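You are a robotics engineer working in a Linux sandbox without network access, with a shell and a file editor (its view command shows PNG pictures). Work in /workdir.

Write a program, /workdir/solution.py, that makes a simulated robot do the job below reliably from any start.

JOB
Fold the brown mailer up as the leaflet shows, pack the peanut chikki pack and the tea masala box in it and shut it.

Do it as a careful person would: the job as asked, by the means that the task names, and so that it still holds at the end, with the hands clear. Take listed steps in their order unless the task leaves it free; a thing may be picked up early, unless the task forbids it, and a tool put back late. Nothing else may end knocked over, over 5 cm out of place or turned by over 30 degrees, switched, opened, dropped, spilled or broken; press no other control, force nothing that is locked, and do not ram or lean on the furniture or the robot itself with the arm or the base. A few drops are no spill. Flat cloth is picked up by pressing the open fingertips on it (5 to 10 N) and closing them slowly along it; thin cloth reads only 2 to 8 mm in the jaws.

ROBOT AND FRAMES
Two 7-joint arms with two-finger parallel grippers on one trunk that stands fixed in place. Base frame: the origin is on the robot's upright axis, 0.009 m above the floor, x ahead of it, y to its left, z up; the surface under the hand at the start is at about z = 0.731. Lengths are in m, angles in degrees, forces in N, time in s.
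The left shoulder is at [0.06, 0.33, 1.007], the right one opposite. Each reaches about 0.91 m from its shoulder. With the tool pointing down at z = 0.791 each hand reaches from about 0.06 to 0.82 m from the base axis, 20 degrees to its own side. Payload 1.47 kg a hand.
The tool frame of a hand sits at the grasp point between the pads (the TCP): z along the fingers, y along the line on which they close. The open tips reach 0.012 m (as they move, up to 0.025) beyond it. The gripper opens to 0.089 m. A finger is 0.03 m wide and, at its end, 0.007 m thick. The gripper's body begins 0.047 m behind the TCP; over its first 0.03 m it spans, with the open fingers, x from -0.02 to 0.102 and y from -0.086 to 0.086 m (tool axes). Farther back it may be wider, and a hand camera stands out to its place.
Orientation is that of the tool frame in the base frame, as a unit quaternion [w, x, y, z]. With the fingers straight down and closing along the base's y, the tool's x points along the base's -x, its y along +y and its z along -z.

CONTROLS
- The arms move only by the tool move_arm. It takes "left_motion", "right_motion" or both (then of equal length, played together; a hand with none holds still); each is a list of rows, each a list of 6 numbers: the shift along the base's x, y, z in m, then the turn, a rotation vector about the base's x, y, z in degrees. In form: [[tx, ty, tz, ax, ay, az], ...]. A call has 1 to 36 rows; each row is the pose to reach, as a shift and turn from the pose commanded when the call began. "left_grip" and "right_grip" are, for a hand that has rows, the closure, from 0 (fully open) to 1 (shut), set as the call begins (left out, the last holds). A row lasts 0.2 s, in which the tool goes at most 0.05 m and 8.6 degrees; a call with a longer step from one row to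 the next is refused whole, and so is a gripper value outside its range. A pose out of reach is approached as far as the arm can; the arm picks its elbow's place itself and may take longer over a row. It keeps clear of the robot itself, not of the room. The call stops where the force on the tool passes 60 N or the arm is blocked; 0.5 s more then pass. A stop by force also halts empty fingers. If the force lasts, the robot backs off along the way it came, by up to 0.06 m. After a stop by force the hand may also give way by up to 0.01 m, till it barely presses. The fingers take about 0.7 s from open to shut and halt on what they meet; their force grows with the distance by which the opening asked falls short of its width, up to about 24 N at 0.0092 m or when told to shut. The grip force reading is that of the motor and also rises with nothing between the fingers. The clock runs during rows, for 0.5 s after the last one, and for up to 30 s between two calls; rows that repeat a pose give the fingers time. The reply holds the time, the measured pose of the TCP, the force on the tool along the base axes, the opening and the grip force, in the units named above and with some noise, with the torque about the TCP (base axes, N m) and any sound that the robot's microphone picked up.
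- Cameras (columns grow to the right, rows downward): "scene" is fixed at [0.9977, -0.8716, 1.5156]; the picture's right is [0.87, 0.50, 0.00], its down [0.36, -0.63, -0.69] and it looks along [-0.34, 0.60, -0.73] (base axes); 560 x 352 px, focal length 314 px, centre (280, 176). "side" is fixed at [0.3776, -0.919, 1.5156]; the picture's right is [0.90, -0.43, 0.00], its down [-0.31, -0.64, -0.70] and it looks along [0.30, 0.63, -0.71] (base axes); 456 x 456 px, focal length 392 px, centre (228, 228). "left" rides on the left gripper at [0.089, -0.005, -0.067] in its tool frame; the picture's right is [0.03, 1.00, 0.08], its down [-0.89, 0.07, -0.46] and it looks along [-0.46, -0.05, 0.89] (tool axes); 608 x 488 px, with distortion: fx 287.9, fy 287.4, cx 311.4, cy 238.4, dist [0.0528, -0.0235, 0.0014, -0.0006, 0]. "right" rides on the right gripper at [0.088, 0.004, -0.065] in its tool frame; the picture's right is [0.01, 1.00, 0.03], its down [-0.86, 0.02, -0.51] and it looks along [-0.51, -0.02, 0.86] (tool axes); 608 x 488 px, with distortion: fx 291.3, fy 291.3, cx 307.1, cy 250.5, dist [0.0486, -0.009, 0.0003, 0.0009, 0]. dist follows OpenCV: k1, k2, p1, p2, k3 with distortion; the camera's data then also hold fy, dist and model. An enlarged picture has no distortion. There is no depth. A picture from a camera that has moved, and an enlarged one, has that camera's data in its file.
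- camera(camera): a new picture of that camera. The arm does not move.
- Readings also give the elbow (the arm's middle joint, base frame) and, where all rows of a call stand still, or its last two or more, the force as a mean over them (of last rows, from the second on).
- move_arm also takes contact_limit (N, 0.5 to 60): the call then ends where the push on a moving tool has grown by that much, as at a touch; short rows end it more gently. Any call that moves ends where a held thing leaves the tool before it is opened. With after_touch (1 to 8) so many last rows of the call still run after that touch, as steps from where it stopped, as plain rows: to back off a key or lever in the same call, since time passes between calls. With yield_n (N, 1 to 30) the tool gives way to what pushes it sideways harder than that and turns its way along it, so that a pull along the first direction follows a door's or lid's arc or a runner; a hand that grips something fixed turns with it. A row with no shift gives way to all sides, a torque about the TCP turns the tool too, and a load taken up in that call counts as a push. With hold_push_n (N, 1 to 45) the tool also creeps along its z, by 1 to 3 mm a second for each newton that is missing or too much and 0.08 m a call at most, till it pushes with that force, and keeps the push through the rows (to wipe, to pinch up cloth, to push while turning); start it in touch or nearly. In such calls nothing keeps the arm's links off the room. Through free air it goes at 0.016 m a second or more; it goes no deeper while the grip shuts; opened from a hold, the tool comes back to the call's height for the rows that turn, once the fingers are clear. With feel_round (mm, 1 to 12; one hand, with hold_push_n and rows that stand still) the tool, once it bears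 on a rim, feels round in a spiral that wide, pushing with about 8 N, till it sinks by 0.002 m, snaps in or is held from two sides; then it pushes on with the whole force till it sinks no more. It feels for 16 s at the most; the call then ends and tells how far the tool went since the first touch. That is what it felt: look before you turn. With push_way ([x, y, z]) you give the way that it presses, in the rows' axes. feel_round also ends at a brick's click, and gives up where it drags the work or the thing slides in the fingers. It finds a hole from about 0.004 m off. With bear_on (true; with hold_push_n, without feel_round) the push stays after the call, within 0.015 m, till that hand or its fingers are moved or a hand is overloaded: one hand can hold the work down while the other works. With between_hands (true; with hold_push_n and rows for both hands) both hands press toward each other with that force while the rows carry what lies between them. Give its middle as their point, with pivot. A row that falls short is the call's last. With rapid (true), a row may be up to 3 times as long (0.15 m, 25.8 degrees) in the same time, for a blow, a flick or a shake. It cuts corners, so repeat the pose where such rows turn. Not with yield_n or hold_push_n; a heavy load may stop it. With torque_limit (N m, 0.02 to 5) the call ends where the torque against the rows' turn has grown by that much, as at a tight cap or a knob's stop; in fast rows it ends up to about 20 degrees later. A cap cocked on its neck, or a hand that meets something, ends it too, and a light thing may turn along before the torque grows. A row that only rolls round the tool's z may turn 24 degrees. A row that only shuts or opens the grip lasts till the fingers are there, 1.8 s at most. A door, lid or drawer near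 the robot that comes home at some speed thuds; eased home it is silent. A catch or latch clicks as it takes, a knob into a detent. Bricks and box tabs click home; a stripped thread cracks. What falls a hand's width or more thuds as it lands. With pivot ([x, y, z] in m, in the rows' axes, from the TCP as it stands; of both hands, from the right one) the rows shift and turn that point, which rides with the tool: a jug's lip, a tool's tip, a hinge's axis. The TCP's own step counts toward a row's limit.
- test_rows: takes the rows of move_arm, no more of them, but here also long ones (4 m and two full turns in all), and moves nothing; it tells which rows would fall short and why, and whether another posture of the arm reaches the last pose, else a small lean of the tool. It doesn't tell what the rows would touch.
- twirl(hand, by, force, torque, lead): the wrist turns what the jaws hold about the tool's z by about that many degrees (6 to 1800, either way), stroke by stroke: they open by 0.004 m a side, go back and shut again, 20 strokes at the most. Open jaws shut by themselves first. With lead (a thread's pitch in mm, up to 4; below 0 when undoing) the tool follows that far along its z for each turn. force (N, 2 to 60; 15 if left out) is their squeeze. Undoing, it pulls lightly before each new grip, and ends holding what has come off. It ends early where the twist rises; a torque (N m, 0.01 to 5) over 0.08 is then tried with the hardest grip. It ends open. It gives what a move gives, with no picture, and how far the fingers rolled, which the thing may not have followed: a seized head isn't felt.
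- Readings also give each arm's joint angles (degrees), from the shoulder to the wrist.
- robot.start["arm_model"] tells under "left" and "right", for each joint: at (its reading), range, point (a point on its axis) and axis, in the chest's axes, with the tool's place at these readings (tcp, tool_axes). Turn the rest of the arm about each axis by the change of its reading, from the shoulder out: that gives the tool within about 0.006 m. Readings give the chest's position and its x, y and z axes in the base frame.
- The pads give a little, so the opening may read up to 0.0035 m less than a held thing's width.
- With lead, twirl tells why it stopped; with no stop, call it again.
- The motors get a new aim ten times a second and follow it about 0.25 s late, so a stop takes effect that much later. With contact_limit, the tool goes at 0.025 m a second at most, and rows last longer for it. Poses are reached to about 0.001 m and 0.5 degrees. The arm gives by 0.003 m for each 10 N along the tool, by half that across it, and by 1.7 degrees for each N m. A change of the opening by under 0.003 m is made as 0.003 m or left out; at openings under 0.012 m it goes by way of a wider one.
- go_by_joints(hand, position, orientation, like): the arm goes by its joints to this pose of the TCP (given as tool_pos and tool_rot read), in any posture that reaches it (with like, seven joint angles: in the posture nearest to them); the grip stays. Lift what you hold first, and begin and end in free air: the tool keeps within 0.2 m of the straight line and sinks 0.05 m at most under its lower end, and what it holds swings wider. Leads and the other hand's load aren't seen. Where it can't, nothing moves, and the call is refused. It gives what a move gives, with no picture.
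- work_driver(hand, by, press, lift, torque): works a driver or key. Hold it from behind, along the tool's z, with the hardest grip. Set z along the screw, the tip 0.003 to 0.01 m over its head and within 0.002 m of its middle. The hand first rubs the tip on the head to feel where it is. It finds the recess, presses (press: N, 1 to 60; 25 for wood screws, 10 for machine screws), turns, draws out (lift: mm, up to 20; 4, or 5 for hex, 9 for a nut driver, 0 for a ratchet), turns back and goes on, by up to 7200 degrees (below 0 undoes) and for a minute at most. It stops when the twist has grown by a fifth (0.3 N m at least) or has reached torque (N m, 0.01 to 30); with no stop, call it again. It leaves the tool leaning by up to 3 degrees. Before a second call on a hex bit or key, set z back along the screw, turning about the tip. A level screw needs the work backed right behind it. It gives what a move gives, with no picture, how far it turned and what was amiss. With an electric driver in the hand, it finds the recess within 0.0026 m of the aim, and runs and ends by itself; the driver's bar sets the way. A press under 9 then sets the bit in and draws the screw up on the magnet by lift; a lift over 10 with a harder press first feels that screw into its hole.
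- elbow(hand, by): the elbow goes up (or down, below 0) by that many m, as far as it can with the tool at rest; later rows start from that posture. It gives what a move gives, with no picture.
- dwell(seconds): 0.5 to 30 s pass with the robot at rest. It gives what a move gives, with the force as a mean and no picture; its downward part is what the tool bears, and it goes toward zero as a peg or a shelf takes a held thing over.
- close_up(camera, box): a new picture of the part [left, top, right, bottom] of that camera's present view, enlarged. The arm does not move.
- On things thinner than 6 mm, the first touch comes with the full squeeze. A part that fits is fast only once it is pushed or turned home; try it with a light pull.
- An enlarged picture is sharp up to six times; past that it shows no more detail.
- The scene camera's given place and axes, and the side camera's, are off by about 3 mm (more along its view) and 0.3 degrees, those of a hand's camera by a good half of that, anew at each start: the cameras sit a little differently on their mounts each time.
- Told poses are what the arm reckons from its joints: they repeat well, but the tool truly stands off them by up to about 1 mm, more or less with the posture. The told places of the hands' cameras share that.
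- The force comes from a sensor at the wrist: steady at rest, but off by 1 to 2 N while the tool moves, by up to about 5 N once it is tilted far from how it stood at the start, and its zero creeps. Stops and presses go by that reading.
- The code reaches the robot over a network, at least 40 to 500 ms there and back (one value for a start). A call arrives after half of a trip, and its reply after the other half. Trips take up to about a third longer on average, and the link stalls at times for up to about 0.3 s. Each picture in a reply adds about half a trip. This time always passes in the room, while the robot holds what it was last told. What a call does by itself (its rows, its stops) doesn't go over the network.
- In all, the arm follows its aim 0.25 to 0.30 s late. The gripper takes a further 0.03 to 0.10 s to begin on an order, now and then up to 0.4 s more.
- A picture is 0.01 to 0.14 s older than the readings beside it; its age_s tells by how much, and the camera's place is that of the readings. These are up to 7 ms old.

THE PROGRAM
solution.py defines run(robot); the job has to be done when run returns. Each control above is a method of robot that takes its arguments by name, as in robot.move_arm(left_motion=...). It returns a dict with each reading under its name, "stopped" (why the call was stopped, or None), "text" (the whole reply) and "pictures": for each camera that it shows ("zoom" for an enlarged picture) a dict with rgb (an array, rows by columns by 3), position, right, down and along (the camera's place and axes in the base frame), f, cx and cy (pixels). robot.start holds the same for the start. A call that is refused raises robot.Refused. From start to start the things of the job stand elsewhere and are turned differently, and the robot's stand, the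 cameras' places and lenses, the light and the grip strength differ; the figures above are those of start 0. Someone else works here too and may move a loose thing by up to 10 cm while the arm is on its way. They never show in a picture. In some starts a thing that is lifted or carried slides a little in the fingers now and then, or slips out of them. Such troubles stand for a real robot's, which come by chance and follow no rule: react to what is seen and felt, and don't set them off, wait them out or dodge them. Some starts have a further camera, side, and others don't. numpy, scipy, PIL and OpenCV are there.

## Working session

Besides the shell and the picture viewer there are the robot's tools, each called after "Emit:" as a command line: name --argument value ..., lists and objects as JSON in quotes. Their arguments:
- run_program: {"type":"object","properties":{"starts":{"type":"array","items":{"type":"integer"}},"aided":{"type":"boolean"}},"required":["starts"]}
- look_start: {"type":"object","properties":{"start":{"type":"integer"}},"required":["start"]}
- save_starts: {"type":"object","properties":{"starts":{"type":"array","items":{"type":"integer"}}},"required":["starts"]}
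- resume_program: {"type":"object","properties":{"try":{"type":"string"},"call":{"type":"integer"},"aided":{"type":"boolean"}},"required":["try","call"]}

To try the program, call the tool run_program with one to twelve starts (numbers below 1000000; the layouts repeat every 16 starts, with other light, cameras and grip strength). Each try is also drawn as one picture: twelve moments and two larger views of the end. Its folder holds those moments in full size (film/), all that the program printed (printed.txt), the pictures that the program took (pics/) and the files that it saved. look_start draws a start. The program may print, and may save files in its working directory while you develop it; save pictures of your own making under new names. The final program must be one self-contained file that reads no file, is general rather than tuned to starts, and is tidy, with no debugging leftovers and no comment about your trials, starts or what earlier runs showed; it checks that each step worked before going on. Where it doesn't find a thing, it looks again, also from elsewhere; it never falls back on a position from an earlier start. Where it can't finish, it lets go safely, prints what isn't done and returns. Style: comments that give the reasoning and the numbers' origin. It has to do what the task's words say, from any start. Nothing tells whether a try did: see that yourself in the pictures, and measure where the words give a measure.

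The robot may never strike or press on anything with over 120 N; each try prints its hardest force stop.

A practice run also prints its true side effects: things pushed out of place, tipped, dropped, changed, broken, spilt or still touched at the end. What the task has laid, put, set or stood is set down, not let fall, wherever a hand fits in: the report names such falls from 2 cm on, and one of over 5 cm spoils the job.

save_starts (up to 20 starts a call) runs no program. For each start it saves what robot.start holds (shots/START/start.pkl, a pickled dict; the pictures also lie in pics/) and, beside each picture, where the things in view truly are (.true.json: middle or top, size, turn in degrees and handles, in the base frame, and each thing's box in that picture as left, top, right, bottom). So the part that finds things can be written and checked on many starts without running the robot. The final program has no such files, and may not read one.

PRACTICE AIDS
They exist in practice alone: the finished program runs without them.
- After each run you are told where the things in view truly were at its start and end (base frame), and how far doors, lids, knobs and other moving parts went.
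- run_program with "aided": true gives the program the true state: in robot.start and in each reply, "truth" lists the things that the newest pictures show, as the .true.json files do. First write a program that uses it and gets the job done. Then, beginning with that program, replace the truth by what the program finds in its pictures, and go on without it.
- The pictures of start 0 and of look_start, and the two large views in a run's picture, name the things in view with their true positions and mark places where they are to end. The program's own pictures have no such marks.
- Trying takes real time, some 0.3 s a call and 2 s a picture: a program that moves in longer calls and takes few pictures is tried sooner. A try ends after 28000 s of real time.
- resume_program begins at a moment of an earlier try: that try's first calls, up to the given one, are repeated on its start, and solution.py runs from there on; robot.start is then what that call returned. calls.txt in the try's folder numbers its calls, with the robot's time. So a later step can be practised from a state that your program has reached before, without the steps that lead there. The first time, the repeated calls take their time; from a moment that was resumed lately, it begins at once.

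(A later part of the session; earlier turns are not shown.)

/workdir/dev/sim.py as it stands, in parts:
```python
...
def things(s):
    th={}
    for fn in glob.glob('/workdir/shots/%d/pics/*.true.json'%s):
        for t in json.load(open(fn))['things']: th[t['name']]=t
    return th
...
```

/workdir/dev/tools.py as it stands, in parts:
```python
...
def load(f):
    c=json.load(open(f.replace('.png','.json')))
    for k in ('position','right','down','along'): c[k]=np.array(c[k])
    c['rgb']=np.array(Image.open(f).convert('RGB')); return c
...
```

```bash
cd /workdir && cat dev/sim.py && cat dev/exp.py && cat dev/tools.py dev/z.py dev/mk.sh dev/log.sh
```

```text
"""My own rough model of the cell, for designing motions (not used by the solution)."""
import numpy as np, mujoco, pickle, json, glob, cv2
from scipy.spatial.transform import Rotation as Rot
from PIL import Image
f=lambda a:' '.join('%.6g'%x for x in np.ravel(a))
class Refused(Exception): pass
def things(s):
    th={}
    for fn in glob.glob('/workdir/shots/%d/pics/*.true.json'%s):
        for t in json.load(open(fn))['things']: th[t['name']]=t
    return th
def panels():
    P={}
    rect=lambda a,b,c,d:[(a,c),(b,c),(b,d),(a,d)]
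    P['base']=(None,None,None,[rect(-54,54,-93,93)],0)
    P['front wall']=('base',(-54,0),(0,1),[rect(-106,-54,-90,90),rect(-117,-106,11,90),rect(-117,-106,-90,-11)],180)
    P['back wall']=('base',(54,0),(0,-1),[rect(54,117,-90,90)],180)
    P['lid']=('back wall',(117,0),(0,-1),[rect(117,221,-81,81)],164)
    P['lid flap']=('lid',(221,0),(0,-1),[[(221,77),(260,77),(272,71),(278,58),(278,-58),(272,-71),(260,-77),(221,-77)]],154)
    for n,s in (('left ',1),('right ',-1)):
        m=lambda p,k=1:[(k*a,s*b) for a,b in p]
        ear=[(57,90),(114.5,90),(113,115),(99.5,139.5),(61,139.5),(57,135.5)]
        P[n+'front ear']=('front wall',(-85,90*s),(s,0),[m(ear,-1)],57)
        P[n+'back ear']=('back wall',(85,90*s),(s,0),[m(ear)],57)
        P[n+'outer wall']=('base',(0,93*s),(s,0),[m([(54,93),(55.5,100),(55.5,156),(-55.5,156),(-55.5,100),(-54,93)])],108)
        P[n+'wall top']=(n+'outer wall',(0,156*s),(s,0),[m(rect(-51.5,51.5,156,163.3))],103)
        P[n+'inner wall']=(n+'wall top',(0,163.3*s),(s,0),[m([(51,163.3),(48.5,223.5),(-48.5,223.5),(-51,163.3)])],102)
        P[n+'lid wing']=('lid',(170,81*s),(s,0),[m([(119.5,81),(121,92),(128,106),(144,123),(163,136),(197,136),(215,81)])],95)
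    return P
def build(s,mu_pad,mu_card,pose=None):
    st=pickle.load(open('/workdir/shots/%d/start.pkl'%s,'rb')); th=things(s); meshes=[]; eq=[]; act=[]
    def mesh(v):
        meshes.append('<mesh name="m%d" vertex="%s"/>'%(len(meshes),f(np.array(v)/1000))); return 'type="mesh" mesh="m%d"'%(len(meshes)-1)
    zt=th['brown mailer']['foot_top_z'][0]; c=th['brown mailer']['centre']; yaw=th['brown mailer']['yaw']+90
    if pose: c=pose[:2]; yaw=pose[2]
    P=panels()
    def panel(n):
        par,piv,ax,polys,L=P[n]
        x='<body name="%s" %s>'%(n,'pos="%s" euler="0 0 %g"'%(f([c[0],c[1],zt+.0015]),yaw) if par is None else '')
        x+='<freejoint/>' if par is None else '<joint name="%s" pos="%s 0" axis="%s 0" range="-100 172" armature="2e-5" damping="%g" solimplimit=".99 .999 .001" solreflimit=".004 1"/>'%(n,f(np.array(piv)/1000),f(ax),L*3e-5)
        for i,p in enumerate(polys): x+='<geom name="%s:%d" %s density="170" friction="%g" rgba=".75 .58 .36 1"/>'%(n,i,mesh([(a,b,z) for a,b in p for z in (-1.5,1.5)]),mu_card)
        return x+''.join(panel(k) for k in P if P[k][0]==n)+'</body>'
    w='<geom name="table" type="plane" size="2 2 1" pos="0 0 %g" friction=".3" rgba=".45 .47 .5 1"/>'%zt+panel('base')
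    for n,col in (('peanut chikki pack','.9 .4 .1 1'),('tea masala box','.1 .4 .2 1')):
        t=th[n]; w+='<body name="%s" pos="%s" euler="0 0 %g"><freejoint/><geom name="%s" type="box" size="%s" mass=".06" friction=".4" rgba="%s"/></body>'%(n,f([t['centre'][0],t['centre'][1],zt+t['size'][2]/2]),t['yaw'],n,f(np.array(t['size'])/2),col)
    for h,bit in (('left',2),('right',4)):
        m=st['arm_model'][h]; pt=np.array(m['point'])+[0,0,1.007]; tcp=np.array(m['tcp'])+[0,0,1.007]
        R=Rot.from_matrix(np.array(m['tool_axes']).T); q=R.as_quat()[[3,0,1,2]]; zax=R.as_matrix()[:,2]
        col='contype="%d" conaffinity="%d"'%(bit,7-bit); W=col+' rgba=".9 .9 .9 1" mass="0" friction=".5"'; B=col+' rgba=".2 .2 .2 1" friction=".6"'
        for i in range(7):
            w+='<body name="%s%d" gravcomp="1"><inertial pos="%s" mass="1" diaginertia=".003 .003 .003"/><joint name="%s%d" pos="%s" axis="%s" ref="%g" armature=".1"/>'%(h,i,f(pt[i]),h,i,f(pt[i]),f(m['axis'][i]),m['at'][i])
            kp=[1500,1500,1000,1000,1000,800,800][i]*.55; act.append('<position joint="%s%d" kp="%g" kv="%g"/>'%(h,i,kp,kp*.1))
            if i==2: w+='<geom name="%s upper" type="capsule" fromto="%s %s" size=".055" %s/>'%(h,f(pt[1]),f(pt[3]),W)
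            if i==4: w+='<geom name="%s fore" type="capsule" fromto="%s %s" size=".05" %s/>'%(h,f(pt[3]),f(pt[5]),W)
            if i==5: w+='<geom name="%s wrist" type="capsule" fromto="%s %s" size=".042" %s/>'%(h,f(pt[6]-.03*zax),f(pt[6]-.11*zax),W)
        w+='<body name="%s tool" gravcomp="1" pos="%s" quat="%s">'%(h,f(tcp),f(q))
        w+='<geom name="%s body" %s %s/>'%(h,mesh([(a*x,b*y,z) for x,y,z in ((20,42,-47),(21,51,-58),(26,50,-110),(32,25,-110),(37,12,-148),(14,38,-148),(28,28,-148)) for a in (1,-1) for b in (1,-1)]),W)
        w+='<geom name="%s cam" type="box" size=".012 .012 .012" pos=".094 0 -.078" euler="0 -29 0" mass="0" %s/><geom name="%s stalk" type="capsule" size=".006" fromto=".09 0 -.08 .03 0 -.115" mass="0" %s/>'%(h,B,h,B)
        w+='<geom name="%s xbox" type="box" size=".012 .021 .021" pos="-.047 0 -.095" mass="0" %s/>'%(h,B)
        for k in (1,-1):
            n='%s f%d'%(h,k); yz=lambda p:[(a*x,k*y,z) for x,y,z in p for a in (1,-1)]
            w+='<body gravcomp="1"><joint name="%s" pos="0 %g -.0909" axis="%d 0 0" armature=".005" damping=".1"/><geom name="%s knuckle" %s mass=".03" %s/>'%(n,k*.035,k,n,mesh(yz([(6,35,-97),(6,83,-75),(6,86,-69),(6,76,-45),(6,66,-46),(6,32,-86)])),B)
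            w+='<body gravcomp="1"><joint name="%sb" pos="0 %g -.04886" axis="%d 0 0" armature=".005"/>'%(n,k*.070465,-k)
            y0=44.45; t=11.7
            w+='<geom name="%s finger" %s mass=".04" %s/>'%(n,mesh(yz([(12,y0+1,t),(12,y0+6,t),(15.5,y0+1,t-4),(15.5,y0+6,t-4),(5,y0+13,t-9),(8,y0+13,t-14),(15.5,y0+1,t-40),(15.5,y0+6,t-40),(8,y0+4,t-50),(8,y0+31,t-57),(8,y0+24,t-67),(8,y0+31,t-65)])),B)
            w+='<geom name="%s pad" type="box" size=".015 .002 .0185" pos="0 %g %g" mass="0" %s rgba=".35 .2 .2 1" friction="%g" priority="1"/></body></body>'%(n,k*(y0+2)/1000,(t-1.2-18.5)/1000,col,mu_pad)
            eq.append('<joint joint1="%sb" joint2="%s" solref=".004 1" solimp=".99 .999 .001"/>'%(n,n))
        eq.append('<joint joint1="%s f-1" joint2="%s f1" solref=".004 1" solimp=".99 .999 .001"/>'%(h,h))
        act.append('<position joint="%s f1" kp="30" kv=".5" forcerange="-2.5 2.5"/>'%h)
        w+='</body>'*8
    for n in ('left','right'): eq.append('<connect name="%s latch" body1="%s inner wall" body2="base" anchor="0 0 0" active="false" solref=".004 1" solimp=".98 .99 .001"/>'%(n,n))
    xml='<mujoco><option timestep=".002" integrator="implicitfast" cone="elliptic" impratio="20"/><default><geom solref=".004 1" solimp=".99 .998 .001"/></default><asset>%s</asset><worldbody>%s</worldbody><equality>%s</equality><actuator>%s</actuator></mujoco>'%(''.join(meshes),w,''.join(eq),''.join(act))
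    return mujoco.MjModel.from_xml_string(xml),st,P,th
HANDS=('left','right')
class Robot:
    Refused=Refused; local=True
    def __init__(s,start,keep=.55,stiff=1.,mu_pad=.9,mu_card=.4,pose=None):
        s.m,s.st,s.P,s.th=build(start,mu_pad,mu_card,pose); m=s.m; s.d=mujoco.MjData(m); s.k=mujoco.MjData(m); s._n=0
        s.names=[n for n in s.P if n!='base']; s.jid=np.array([m.joint(n).id for n in s.names]); s.qa=m.jnt_qposadr[s.jid]
        s.My=np.array([s.P[n][4] for n in s.names])*1e-3*stiff; s.keep=keep; s.mx=np.zeros(len(s.names)); s.mn=s.mx.copy(); s.peak=s.mx.copy()
        s.aq={h:m.jnt_qposadr[m.joint(h+'0').id]+np.arange(7) for h in HANDS}; s.av={h:m.jnt_dofadr[m.joint(h+'0').id]+np.arange(7) for h in HANDS}
        s.q={h:s.d.qpos[s.aq[h]].copy() for h in HANDS}; s.g={h:0. for h in HANDS}; s.gt=dict(s.g)
        s.rng=np.radians(s.st['arm_model']['left']['range']); s.hits={}; s.frames=[]; s.F={h:np.zeros(3) for h in HANDS}; s.film=None
        s.gn=[m.geom(i).name for i in range(m.ngeom)]; s.side=np.array([(m.geom_contype[i]==2)+2*(m.geom_contype[i]==4) for i in range(m.ngeom)])
        s.tick(5); s.cmd={h:s.fk(h,s.q[h]) for h in HANDS}
        s.start=dict(s.read(),arm_model=s.st['arm_model'],pictures=s.st['pictures'])
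    def fk(s,h,q):
        s.k.qpos[s.aq[h]]=q; mujoco.mj_kinematics(s.m,s.k); b=s.k.body(h+' tool'); return b.xpos.copy(),b.xmat.reshape(3,3).copy()
    def ik(s,h,p,R,q,it=12):
        q=q.copy(); j=s.m.joint(h+'0').id
        for _ in range(it):
            p0,R0=s.fk(h,q); e=np.r_[(p-p0)/.3,Rot.from_matrix(R@R0.T).as_rotvec()]
            if np.abs(e).max()<2e-5: break
            ax=s.k.xaxis[j:j+7]; J=np.vstack([np.cross(ax,p0-s.k.xanchor[j:j+7]).T/.3,ax.T])
            d=J.T@np.linalg.solve(J@J.T+1e-3*np.eye(6),e); q=np.clip(q+d*min(1,.2/np.abs(d).max()),s.rng[:,0],s.rng[:,1])
        return q,np.linalg.norm(e)*.3
    def tick(s,n):
        m,d=s.m,s.d; y=np.radians(8)
        for _ in range(n):
            for i,h in enumerate(HANDS):
                s.g[h]+=np.clip(s.gt[h]-s.g[h],-.025,.025); d.ctrl[8*i:8*i+7]=s.q[h]; d.ctrl[8*i+7]=s.g[h]
            for _ in range(2):
                a=d.qpos[s.qa]; s.peak=np.maximum(s.peak,a); up=a>s.mx; s.mx=np.maximum(s.mx,a); r=s.keep*np.maximum(s.mx-y,0)
                s.mn=np.where(up,r,np.minimum(s.mn,a)); r2=r-s.keep*np.maximum(r-y-s.mn,0)
                m.qpos_spring[s.qa]=r2; m.jnt_stiffness[s.jid]=s.My/np.maximum(np.maximum(s.mx-r,r2-s.mn),1.3*y)
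                mujoco.mj_step(m,d,5)
            for n_,k in (('left',1),('right',-1)):
                e=m.equality(n_+' latch').id
                if not d.eq_active[e]:
                    b=d.body(n_+' inner wall'); c=d.body('base'); loc=np.array([0,k*.2235,0]); p=c.xmat.reshape(3,3).T@(b.xpos+b.xmat.reshape(3,3)@loc-c.xpos)
                    if .0845<k*p[1]<.089 and p[2]<.0042:
                        m.eq_data[e,:3]=loc; m.eq_data[e,3:6]=p; d.eq_active[e]=1; s.sound='click'
            s.F={h:np.zeros(3) for h in HANDS}; f6=np.zeros(6); G=d.contact.geom
            for i in np.nonzero(s.side[G].sum(1))[0] if d.ncon else []:
                mujoco.mj_contactForce(m,d,i,f6); F=d.contact.frame[i].reshape(3,3).T@f6[:3]; a,b=G[i]
                if s.side[a]: s.F[HANDS[s.side[a]-1]]-=F
                if s.side[b]: s.F[HANDS[s.side[b]-1]]+=F
                if not s.side[a]: a,b=b,a
                key=(s.gn[a][0].upper()+'.'+s.gn[a].split()[-1],''.join(x[0] for x in s.gn[b].split()) if ' ' in s.gn[b] and not s.side[b] else s.gn[b].split(':')[0]); s.hits[key]=max(s.hits.get(key,0),f6[0])
            if s.film and d.time>=s.film[0]: s.film[0]=d.time+s.film[1]; s.snap(*s.film[2:])
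    def angles(s): return dict(zip(s.names,np.degrees(s.d.qpos[s.qa])))
    def truth(s):
        out=[]
        for n,b,dy in (('brown mailer','base',-90),('peanut chikki pack',)*2+(0,),('tea masala box',)*2+(0,)):
            b=s.d.body(b); R=b.xmat.reshape(3,3); sz=s.th[n]['size']
            out.append(dict(name=n,centre=b.xpos.tolist(),size=sz,yaw=np.degrees(np.arctan2(R[1,0],R[0,0]))+dy,tilt=np.degrees(np.arccos(min(1,R[2,2]))),foot_top_z=[b.xpos[2]-sz[2]/2,b.xpos[2]+sz[2]/2]))
        for n,a in s.angles().items():
            b=s.d.body(n); out.append(dict(name='brown mailer '+n,now=a,pivot=(b.xpos+b.xmat.reshape(3,3)@np.r_[s.P[n][1],0]/1000).tolist()))
        return out
    def read(s,stopped=None,note=''):
        r=dict(stopped=stopped,time_s=s.d.time,pictures={},truth=s.truth())
        if getattr(s,'sound',None): note+='\nsound: '+s.sound; s.sound=None
        for h in HANDS:
            b=s.d.body(h+' tool'); r[h+'_tool_pos']=b.xpos.tolist(); r[h+'_tool_rot']=b.xquat.tolist(); r[h+'_ft_force']=s.F[h].tolist()
            a=s.d.joint(h+' f1').qpos[0]; r[h+'_opening']=2*(.055*np.sin(.7008-a)+.035-.026015); r[h+'_joint angles']=np.degrees(s.d.qpos[s.aq[h]]).round(1).tolist(); r[h+'_grasp_force']=0
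        r['text']=note; return r
    def move_arm(s,left_motion=None,right_motion=None,left_grip=None,right_grip=None,contact_limit=None,**kw):
        s._n+=1; rows={h:np.array(r,float) for h,r in zip(HANDS,(left_motion,right_motion)) if r is not None}; note=''; stopped=None
        for h,g in zip(HANDS,(left_grip,right_grip)):
            if g is not None:
                assert h in rows and 0<=g<=1
                s.gt[h]=.7008-np.arcsin(((1-g)*.0889/2-.008985)/.055)+(.08 if g>=1 else 0)*0
        for h,r in rows.items():
            assert len(r)<=36; r=np.vstack([np.zeros(6),r]); R=Rot.from_rotvec(r[:,3:],degrees=True)
            if np.linalg.norm(np.diff(r[:,:3],axis=0),axis=1).max()>.05 or np.degrees((R[1:]*R[:-1].inv()).magnitude()).max()>8.6: raise Refused('step')
        c0=dict(s.cmd); F0=dict(s.F)
        for i in range(len(next(iter(rows.values())))):
            q0=dict(s.q); q1={}; n=10; prev=dict(s.cmd)
            for h,r in rows.items():
                s.cmd[h]=(c0[h][0]+r[i,:3],Rot.from_rotvec(r[i,3:],degrees=True).as_matrix()@c0[h][1]); q1[h],e=s.ik(h,*s.cmd[h],s.q[h],25)
                if e>.002: note='%s hand out of reach row %d by %.0f q %s'%(h,i,e*1000,np.degrees(q1[h]).round())
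                n=max(n,int(np.abs(q1[h]-q0[h]).max()/.03))
                if contact_limit: n=max(n,int(np.linalg.norm(s.cmd[h][0]-prev[h][0])/.0005))
            for k in range(1,n+1):
                for h in rows: s.q[h]=q0[h]+(q1[h]-q0[h])*k/n
                s.tick(1)
                if max(np.linalg.norm(s.F[h]) for h in HANDS)>60: stopped='force'
                if contact_limit and max(np.linalg.norm(s.F[h]-F0[h]) for h in rows)>contact_limit: stopped='touch'
                if stopped: break
            if stopped:
                for h in HANDS: s.q[h]=s.d.qpos[s.aq[h]].copy(); s.cmd[h]=s.fk(h,s.q[h])
                note+=' stopped '+stopped; break
        if 'reach' in note:
            for h in rows: s.cmd[h]=s.fk(h,s.q[h])
        s.tick(25)
        while any(abs(s.g[h]-s.gt[h])>1e-6 for h in HANDS): s.tick(10)
        return s.read(stopped,note)
    def go_by_joints(s,hand,position,orientation,like=None):
        s._n+=1; h=hand; R=Rot.from_quat(np.array(orientation)[[1,2,3,0]]).as_matrix(); q0=s.q[h]
        q1,e=s.ik(h,np.array(position),R,q0 if like is None else np.radians(like),100)
        if e>.002: raise Refused('no way')
        n=int(np.abs(q1-q0).max()/.03)+5
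        for k in range(1,n+1): s.q[h]=q0+(q1-q0)*k/n; s.tick(1)
        s.cmd[h]=(np.array(position),R); s.tick(25); return s.read()
    def dwell(s,seconds): s._n+=1; s.tick(int(min(seconds,1)*50)); return s.read()
    def camera(s,camera): s._n+=1; return dict(truth=s.truth(),pictures={})
    def close_up(s,**k): s._n+=1; return {}
    def snap(s,label='',az=-120,el=25,dist=.9,at=(0,0,.07),fov=.5,size=(400,320)):
        b=s.d.body('base'); Rb=b.xmat.reshape(3,3); yaw=np.arctan2(Rb[1,0],Rb[0,0]); az=np.radians(az)+yaw; el=np.radians(el)
        back=np.array([np.cos(az)*np.cos(el),np.sin(az)*np.cos(el),np.sin(el)]); right=np.array([-np.sin(az),np.cos(az),0]); up=np.cross(back,right)
        W,H=size; x,y=np.meshgrid((np.arange(W)-W/2)/W*fov,(H/2-np.arange(H))/W*fov); v=(-back+x[...,None]*right+y[...,None]*up).reshape(-1,3); v/=np.linalg.norm(v,axis=1)[:,None]
        gid=np.zeros(W*H,np.int32); ds=np.zeros(W*H); nr=np.zeros(W*H*3)
        mujoco.mj_multiRay(s.m,s.d,b.xpos+Rb@np.array(at)+dist*back,v.ravel(),None,True,-1,gid,ds,nr,W*H,5.)
        nr=nr.reshape(-1,3); l=back*.5+np.array([0,0,.7])+right*.35; sh=.4+.6*np.abs(nr@l/np.linalg.norm(l))
        im=(s.m.geom_rgba[gid,:3]*sh[:,None]*255*(gid>=0)[:,None]).reshape(H,W,3); g=s.m.geom_bodyid[gid].reshape(H,W)
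        im[:-1,:-1][(g[:-1,:-1]!=g[1:,:-1])|(g[:-1,:-1]!=g[:-1,1:])]*=.55; im=im.astype(np.uint8)
        cv2.putText(im,'%s %.1f'%(label,s.d.time),(3,13),0,.45,(255,255,0),1); s.frames.append(im)
    def sheet(s,cols=4,out='/workdir/dev/a.png'):
        fr=s.frames+[s.frames[0]*0]*(-len(s.frames)%cols); Image.fromarray(np.vstack([np.hstack(fr[i:i+cols]) for i in range(0,len(fr),cols)])).save(out)
def run(robot):
    A=begin(robot)
    RL=down(90); T=24.6
    A.go(left=([-10,70,T+12],RL),right=([80,-130,80],down(0)),lg=0,tag=None)
    A.go(left=at([-10,70,3],rot(X,-25)@RL,[12,0,T]),hold=2,tag=None)
    press(A,'left',[0,0,28],n=1)
    h='right';hinge_v=-90;L=49.5;u=80;N=6;o=25
    RR=rot(X,6)@down(0)
    P=lambda v,w: at([u,v,w],RR,[0,o/2,tipz(o)-0.5])
    A.go(right=P(hinge_v-L-6,25),rg=o,tag=None)
    A.go(right=P(hinge_v-L-6,-0.5),step=8,hold=2,tag=None)
    C=compliance(A,h)
    def arc(a,n,t):
        p,R=P(hinge_v-L*cosd(a),0.5+L*sind(a)); return p+C@(n*np.array([0,cosd(a),-sind(a)])+t*np.array([0,sind(a),cosd(a)])),R
    A.go(right=arc(0,N,-2),step=3,hold=2,tag='edge')
    A.go(right=[arc(a,N,min(1,a/10)) for a in [2]+list(range(5,56,5))],tag='top'); A.truth()
    A.go(right=[arc(55,0,1),P(-135,45),P(-150,30),P(-148,3)],step=15,tag=None); A.truth()
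    def push(a):
        if a<=90: return P(hinge_v-L*cosd(a)-1.5*sind(a),1.5+L*sind(a)-10)
        r=L-10; return P(hinge_v-r*cosd(a)-1.5*sind(a),1.5+r*sind(a)-1.5*cosd(a))
    up=lambda a,b:[push(x) for x in np.linspace(a,b,int(abs(b-a)/12)+2)]
    A.go(right=up(15,100),hold=2,tag='100'); A.truth(); A.go(right=up(100,25),tag=None); A.truth()
    A.go(right=up(25,100),tag=None); robot.dwell(seconds=15); shift(A,h,[0,0,0],hold=2,tag='dwelt'); A.truth(); A.go(right=up(100,25),tag=None); A.truth()
    A.go(right=(up(25,100)+up(100,25))*4,tag='cycles'); A.truth()
    for top in (150,165,185):
        A.go(right=up(25,top),hold=2,tag='to %d'%top); A.truth(('scene','right')); A.go(right=up(top,40),tag=None); A.truth()
    A.go(right=[P(-130,70),P(-60,70),P(-60,35)],tag=None)
    for v in (-100,-115):
        A.go(right=P(v,35 if v==-100 else 25),step=8,hold=2,tag='back'); A.truth(); A.go(right=P(-60,35),step=10,tag=None); A.truth()
    shift(A,h,[0,0,80],tag=None); shift(A,'left',[0,100,200],tag=None)
    cam=A.cams['scene']
    if abs(cam['position'][0]-0.4693)<1e-3:
        z=cam['down']; x=-cam['along']; R=Rot.from_matrix(np.column_stack([x,np.cross(z,x),z])).as_matrix()
        pr=A.loc((cam['position']*1000+600*cam['along']+50*z,R))
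        A.go(right=pr,rg=0,astep=8)
        for g in (0,45,89):
            A.go(right=pr,rg=g,hold=1); log(A.raw('right')[0].tolist(),A.last['right_tool_rot']); A.zoom('scene',pr[0]-pr[1][:,2]*40,75)
        A.zoom('scene',pr[0]-pr[1][:,2]*120,160)
import json,glob,sys,os
import numpy as np, cv2
from PIL import Image
def load(f):
    c=json.load(open(f.replace('.png','.json')))
    for k in ('position','right','down','along'): c[k]=np.array(c[k])
    c['rgb']=np.array(Image.open(f).convert('RGB')); return c
def project(c,P):
    d=np.asarray(P,float)-c['position']; w=d@c['along']; x=d@c['right']/w; y=d@c['down']/w
    if 'dist' in c:
        k1,k2,p1,p2,k3=c['dist']; r2=x*x+y*y; s=1+r2*(k1+r2*(k2+r2*k3))
        x,y=x*s+2*p1*x*y+p2*(r2+2*x*x),y*s+p1*(r2+2*y*y)+2*p2*x*y
    return np.stack([c['cx']+c['f']*x,c['cy']+c.get('fy',c['f'])*y],-1)
def sample(c,P):
    q=project(c,P).astype(np.float32)-0.5
    h,w=c['rgb'].shape[:2]
    ok=(q[...,0]>=0)&(q[...,0]<=w-1)&(q[...,1]>=0)&(q[...,1]<=h-1)
    return cv2.remap(c['rgb'],q[...,0],q[...,1],cv2.INTER_LINEAR),ok
def sheet(fs,cols,out='dev/a.png',scale=1,gamma=1.0,label=True):
    ims=[np.array(Image.open(f).convert('RGB')) if isinstance(f,str) else f for f in fs]
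    h=max(i.shape[0] for i in ims); w=max(i.shape[1] for i in ims); rows=-(-len(ims)//cols)
    g=np.zeros((rows*h,cols*w,3),np.uint8)
    for k,i in enumerate(ims):
        i=(255*(i/255.)**gamma).astype(np.uint8)
        if label and isinstance(fs[k],str): cv2.putText(i,os.path.basename(fs[k])[:-4],(4,16),0,0.55,(255,255,0),1)
        g[k//cols*h:k//cols*h+i.shape[0],k%cols*w:k%cols*w+i.shape[1]]=i
    if scale!=1: g=cv2.resize(g,None,fx=scale,fy=scale,interpolation=cv2.INTER_AREA)
    Image.fromarray(g).save(out)
def last(): return sorted(glob.glob('runs/*'),key=lambda d:int(os.path.basename(d).split('_')[0]))[-1]
import sys; sys.path.insert(0,'/workdir/dev')
from tools import *
import argparse
ap=argparse.ArgumentParser(); ap.add_argument('-d',default=None); ap.add_argument('-p',default='*zoom'); ap.add_argument('-c',type=int,default=3); ap.add_argument('-s',type=float,default=1); ap.add_argument('-g',type=float,default=0.65); ap.add_argument('-n',default=':')
a=ap.parse_args(); os.chdir('/workdir')
d=glob.glob('runs/%03d_*'%int(a.d))[0] if a.d else last()
fs=sorted(sum([glob.glob(d+'/pics/'+p+'.png') for p in a.p.split(',')],[])) if a.p!='film' else sorted(glob.glob(d+'/film/*.png'))
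print(len(fs)); fs=[fs[int(i)] for i in a.n.split(',')] if ':' not in a.n else eval('fs[%s]'%a.n)
sheet(fs,min(a.c,len(fs)),scale=a.s,gamma=a.g)
cd /workdir; cat dev/lib0.py dev/exp.py > solution.py; python3 -m py_compile solution.py
cd /workdir; d=$(ls -d runs/* | sort -t/ -k2 -n | tail -1); echo $d; cat $d/log.txt | cut -c1-${1:-400}; tail -5 $d/printed.txt | cut -c1-300; date
```

View /workdir/start0/pics/000_scene.png

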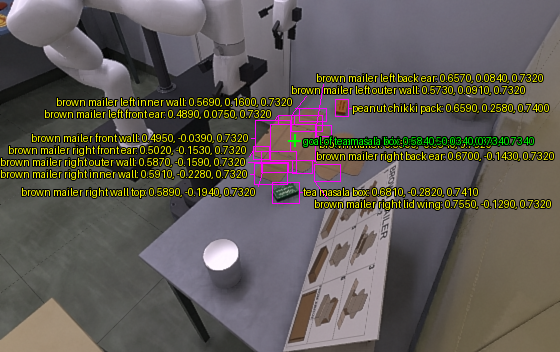

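View /workdir/dev/blank.png

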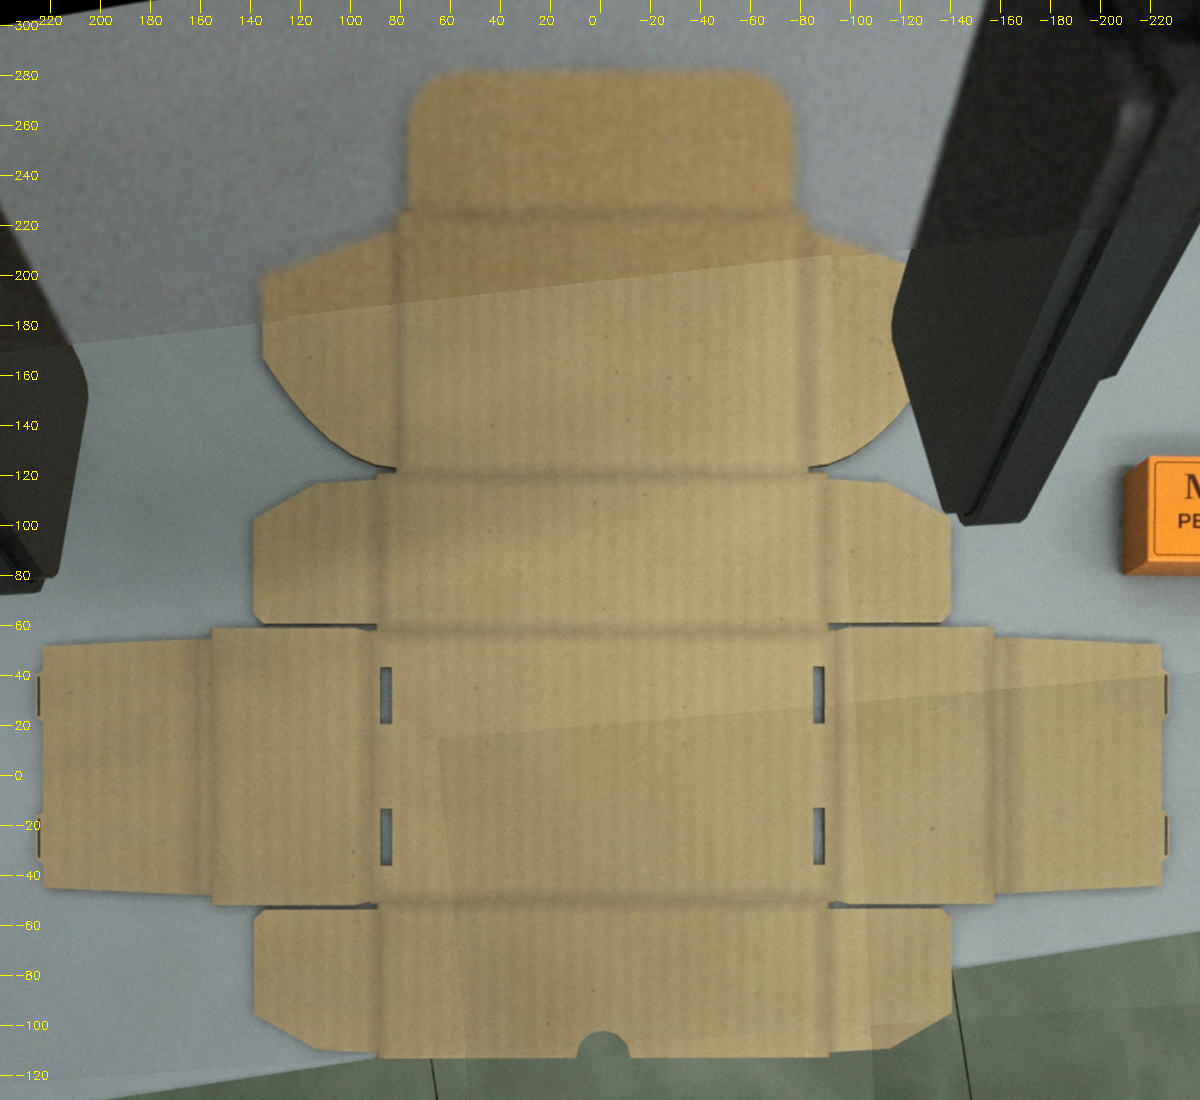

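```bash
cd /workdir && sh dev/log.sh 220 | head -60; python3 -c "
import json
d=json.load(open('shots/0/pics/000_scene.true.json'))
print({k:v for k,v in d.items() if k!='things'})
for t in d['things']:
    if t['name'] in ('brown mailer','tea masala box','brown mailer front wall') or 'goal' in t['name']: print(t)
"
```

```text
runs/011_start2
frame [556.6 119.1 749.8] -4.266312638914611
#2 joints t2 l [-89.5 174.9 279.4] F[ 0.1  0.  -0.1] o88.7 [4.0, -11.0, 0.2, 118.4, -0.2, 72.7, 94.1]
#3 joints t8 r [ -45.7 -423.6  280.8] F[0.1 0.  0. ] o88.7 [4.9, -11.3, -0.9, 118.6, 0.0, 72.6, 94.2]
#6 press t15 l [-10.2  69.4  30.8] F[-2.8 -0.  26.6] o0.0 r [  79.8 -130.3   80.7] F[0.3 0.1 0.2] o88.7 
   off [ 6.4  1.  14.7] model [ 5.6  0.4 15.4]
#9 edge t20 l [-10.2  69.4  30.8] F[-2.7  0.1 26.2] o0.0 r [  78.9 -129.1   27. ] F[-1.  -5.1  4.1] o25.5 
#10 top t23 l [-10.2  69.4  30.8] F[-2.3  0.  25.8] o0.0 r [  79.1 -109.    66.6] F[-0.4 -4.4  4.4] o25.5 
   TRUTH rbe=53 | base (array([ 0.5, -0.1,  1.2]), -94.0, 0)
   TRUTH rbe=5 | base (array([ 0.5, -0.1,  1.2]), -94.0, 0)
#14 100 t29 l [-10.1  69.6  30.8] F[-2.3  0.3 26.6] o0.0 r [ 80.  -74.8  66.7] F[-0.6 -1.  -0.5] o24.8 
   TRUTH rbe=99 | base (array([ 0.5, -0.1,  1.2]), -94.0, 0)
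   TRUTH rbe=30 | base (array([ 0.5, -0.1,  1.2]), -94.0, 0)
#20 dwelt t51 l [-10.   69.6  30.8] F[-2.2  0.1 26.2] o0.0 r [ 80.1 -74.9  66.3] F[ 0.5 -0.8 -0.4] o24.8 
   TRUTH rbe=98 | base (array([ 1.4, -0. ,  1.2]), -94.0, 0)
   TRUTH rbe=31 | base (array([ 1.4, -0. ,  1.2]), -94.0, 0)
#24 cycles t62 l [-9.9 69.6 30.8] F[-2.1  0.2 26.5] o0.0 r [  80.2 -108.    58.9] F[-0.1 -0.2 -0.2] o24.8 
#25 cycles t68 l [-9.9 69.6 30.8] F[-2.1  0.1 26.2] o0.0 r [  80.6 -126.2   38.3] F[ 0.2 -0.2  1. ] o24.8 
   TRUTH rbe=29 | base (array([ 1.4, -0. ,  1.2]), -94.0, 0)
#27 to 150 t72 l [-9.9 69.6 30.8] F[-1.9  0.3 26.3] o0.0 r [ 80.3 -47.3  48.4] F[ 0.2 -1.   0.5] o25.3 
   TRUTH rbe=148 | base (array([ 1.4, -0. ,  1.2]), -94.0, 0)
   TRUTH rbe=57 | base (array([ 1.4, -0. ,  1.2]), -94.0, 0)
#32 to 165 t79 l [-9.9 69.6 30.8] F[-1.9  0.1 26.2] o0.0 r [ 80.2 -42.7  39.4] F[-0.7  0.4  1. ] o24.8 
   TRUTH rbe=164 | base (array([ 1.4, -0. ,  1.2]), -94.0, 0)
   TRUTH rbe=57 | base (array([ 1.4, -0. ,  1.2]), -94.0, 0)
#37 to 185 t87 l [-9.8 69.7 30.8] F[-1.   0.  25.4] o0.0 r [ 80.8 -40.6  34.2] F[-5.4 -4.8 12.8] o25.5 
   TRUTH rbe=172 | base (array([ 1.4, -0. ,  1.2]), -94.0, 0)
   TRUTH rbe=57 | base (array([ 1.4, -0. ,  1.2]), -94.0, 0)
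#43 back t96 l [-9.8 69.7 30.8] F[-1.5  0.2 26.1] o0.0 r [ 80.  -90.6  60.9] F[0.1 0.4 0. ] o24.8 
   TRUTH rbe=56 | base (array([ 1.4, -0. ,  1.2]), -94.0, 0)
   TRUTH rbe=76 | base (array([ 1.4, -0. ,  1.2]), -94.0, 0)
#47 back t101 l [-9.8 69.7 30.8] F[-1.6  0.2 26.1] o0.0 r [  79.7 -104.6   50.9] F[0.1 0.2 0.7] o24.8 
   TRUTH rbe=34 | base (array([ 1.4, -0. ,  1.2]), -94.0, 0)
   TRUTH rbe=64 | base (array([ 1.4, -0. ,  1.2]), -94.0, 0)
#53  t110 l [-16.9 167.8 216.1] F[0.4 0.  0. ] o0.0 r [  77.4 -483.4  324.8] F[ 0.3 -0.4 -0.3] o0.0 
#54  t111 l [-16.9 168.  216.1] F[ 0.6  0.  -0.2] o0.0 r [  77.4 -483.3  325.5] F[0.6 0.2 0.2] o0.0 
[597.8, -368.59999999999997, 1075.3] [-0.245, -0.572, 0.761, -0.184]
#56  t113 l [-16.9 168.  216.1] F[ 0.4 -0.1 -0.2] o0.0 r [  77.4 -483.3  325.5] F[0.6 0.2 0.2] o44.7 
[597.8, -368.59999999999997, 1075.3] [-0.245, -0.572, 0.761, -0.184]
#58  t114 l [-16.9 168.  216.1] F[0.6 0.  0. ] o0.0 r [  77.4 -483.3  325.4] F[0.4 0.1 0.1] o88.7 
[597.8, -368.59999999999997, 1075.2] [-0.245, -0.572, 0.761, -0.184]
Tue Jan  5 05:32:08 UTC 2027
{'time_s': 0.0}
{'name': 'brown mailer', 'centre': [0.58, -0.034, 0.732], 'size': [0.186, 0.108, 0.003], 'yaw': -87.0, 'tilt': 0, 'foot_top_z': [0.731, 0.734], 'box': [270, 124, 315, 160]}
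{'name': 'tea masala box', 'centre': [0.681, -0.282, 0.741], 'size': [0.078, 0.044, 0.019], 'yaw': -124.0, 'tilt': 0, 'foot_top_z': [0.731, 0.75], 'box': [272, 182, 299, 203]}
{'name': 'brown mailer front wall', 'centre': [0.495, -0.039, 0.732], 'moves': 'turns', 'axis': [-0.06, 1.0, 0.0], 'pivot': [0.526, -0.037, 0.732], 'now': -0.0, 'shut_open': [90.0, 0.0], 'box': [255, 120, 290, 151]}
```

```bash
cd /workdir && cat > dev/lay.py <<'E'
import sys; sys.path.insert(0,'dev')
from sim import *
for s in range(16):
    th=things(s); m=th['brown mailer']; g=(m['yaw']+90+180)%360-180; c=np.array(m['centre'])*1000
    M=Rot.from_euler('z',g,degrees=True).as_matrix()
    o='%2d c(%3.0f,%4.0f,%3.0f) g%4.0f '%(s,*c,g)
    for n,t in th.items():
        if n.startswith('brown'): continue
        p=M.T@(np.array(t.get('centre',t.get('top',[0,0,0])))*1000-c)
        o+='| %s (%4.0f,%4.0f) y%4.0f '%(n[:6],p[0],p[1],(t.get('yaw',0)-g+90)%180-90)
    print(o)
E
python3 dev/lay.py; ls runs/003*/pics runs/002*/pics | head -40
```

```text
 0 c(580, -34,732) g   3 | peanut (  94, 287) y -77 | tea ma (  88,-253) y  53 
 1 c(594, -35,743) g -21 | peanut ( -76, 334) y -83 | tea ma (  97,-267) y  57 
 2 c(557, 119,751) g  -4 | peanut (  95,-254) y  89 | tea ma ( 123, 276) y -68 
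 3 c(597,  19,747) g  17 | peanut ( 213, 244) y  38 | tea ma ( -57,-332) y  78 | tamari ( -71,-549) y  -2 | steel  ( 229, 461) y -72 
 4 c(603, -73,733) g -20 | peanut ( -50, 395) y -75 | tea ma ( 149,-220) y  79 
 5 c(614, -14,751) g -25 | peanut ( 148,-184) y -81 | tea ma (-158, 191) y -67 
 6 c(588,  18,733) g   3 | peanut ( 105, 213) y -46 | tea ma ( -38,-306) y -79 
 7 c(594, -65,747) g -34 | peanut (-134, 274) y -73 | tea ma ( 177,-251) y -49 
 8 c(594, -42,737) g  13 | peanut ( 213, 317) y  61 | tea ma ( -95,-235) y  34 | cleane ( 196, 493) y  68 | steel  (  35,-510) y  75 
 9 c(563, -44,748) g  -7 | peanut ( 169,-267) y  61 | tea ma ( -12, 334) y -82 
10 c(595,  19,742) g   0 | peanut (  81, 342) y -72 | tea ma ( 128,-315) y -81 
11 c(581,  -9,739) g -16 | peanut ( 220,-194) y  71 | tea ma ( -47, 312) y -83 | tamari ( 306,-453) y -55 
12 c(593, -21,738) g  10 | peanut ( -72,-296) y  61 | tea ma ( 117, 290) y -90 
13 c(589, -74,739) g  17 | peanut ( 186, 301) y  47 | tea ma (   9,-312) y -83 | rice t ( 221, 523) y  86 
14 c(576,   8,743) g   1 | peanut ( -27, 281) y -71 | tea ma (  38,-292) y  88 
15 c(595,  48,750) g -42 | peanut (-209, 241) y -41 | tea ma ( 199,-191) y -46 | rice t (-236, 451) y  63 
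runs/002_start2/pics:
000_left.json
000_left.png
000_right.json
000_right.png
000_scene.json
000_scene.png
000_side.json
000_side.png
001_zoom.json
001_zoom.png
002_zoom.json
002_zoom.png
003_zoom.json
003_zoom.png
004_zoom.json
004_zoom.png
005_zoom.json
005_zoom.png
006_zoom.json
006_zoom.png
007_zoom.json
007_zoom.png
008_zoom.json
008_zoom.png
009_zoom.json
009_zoom.png
010_zoom.json
010_zoom.png
011_zoom.json
011_zoom.png
012_zoom.json
012_zoom.png

runs/003_start2/pics:
000_left.json
000_left.png
000_right.json
000_right.png
000_scene.json
```

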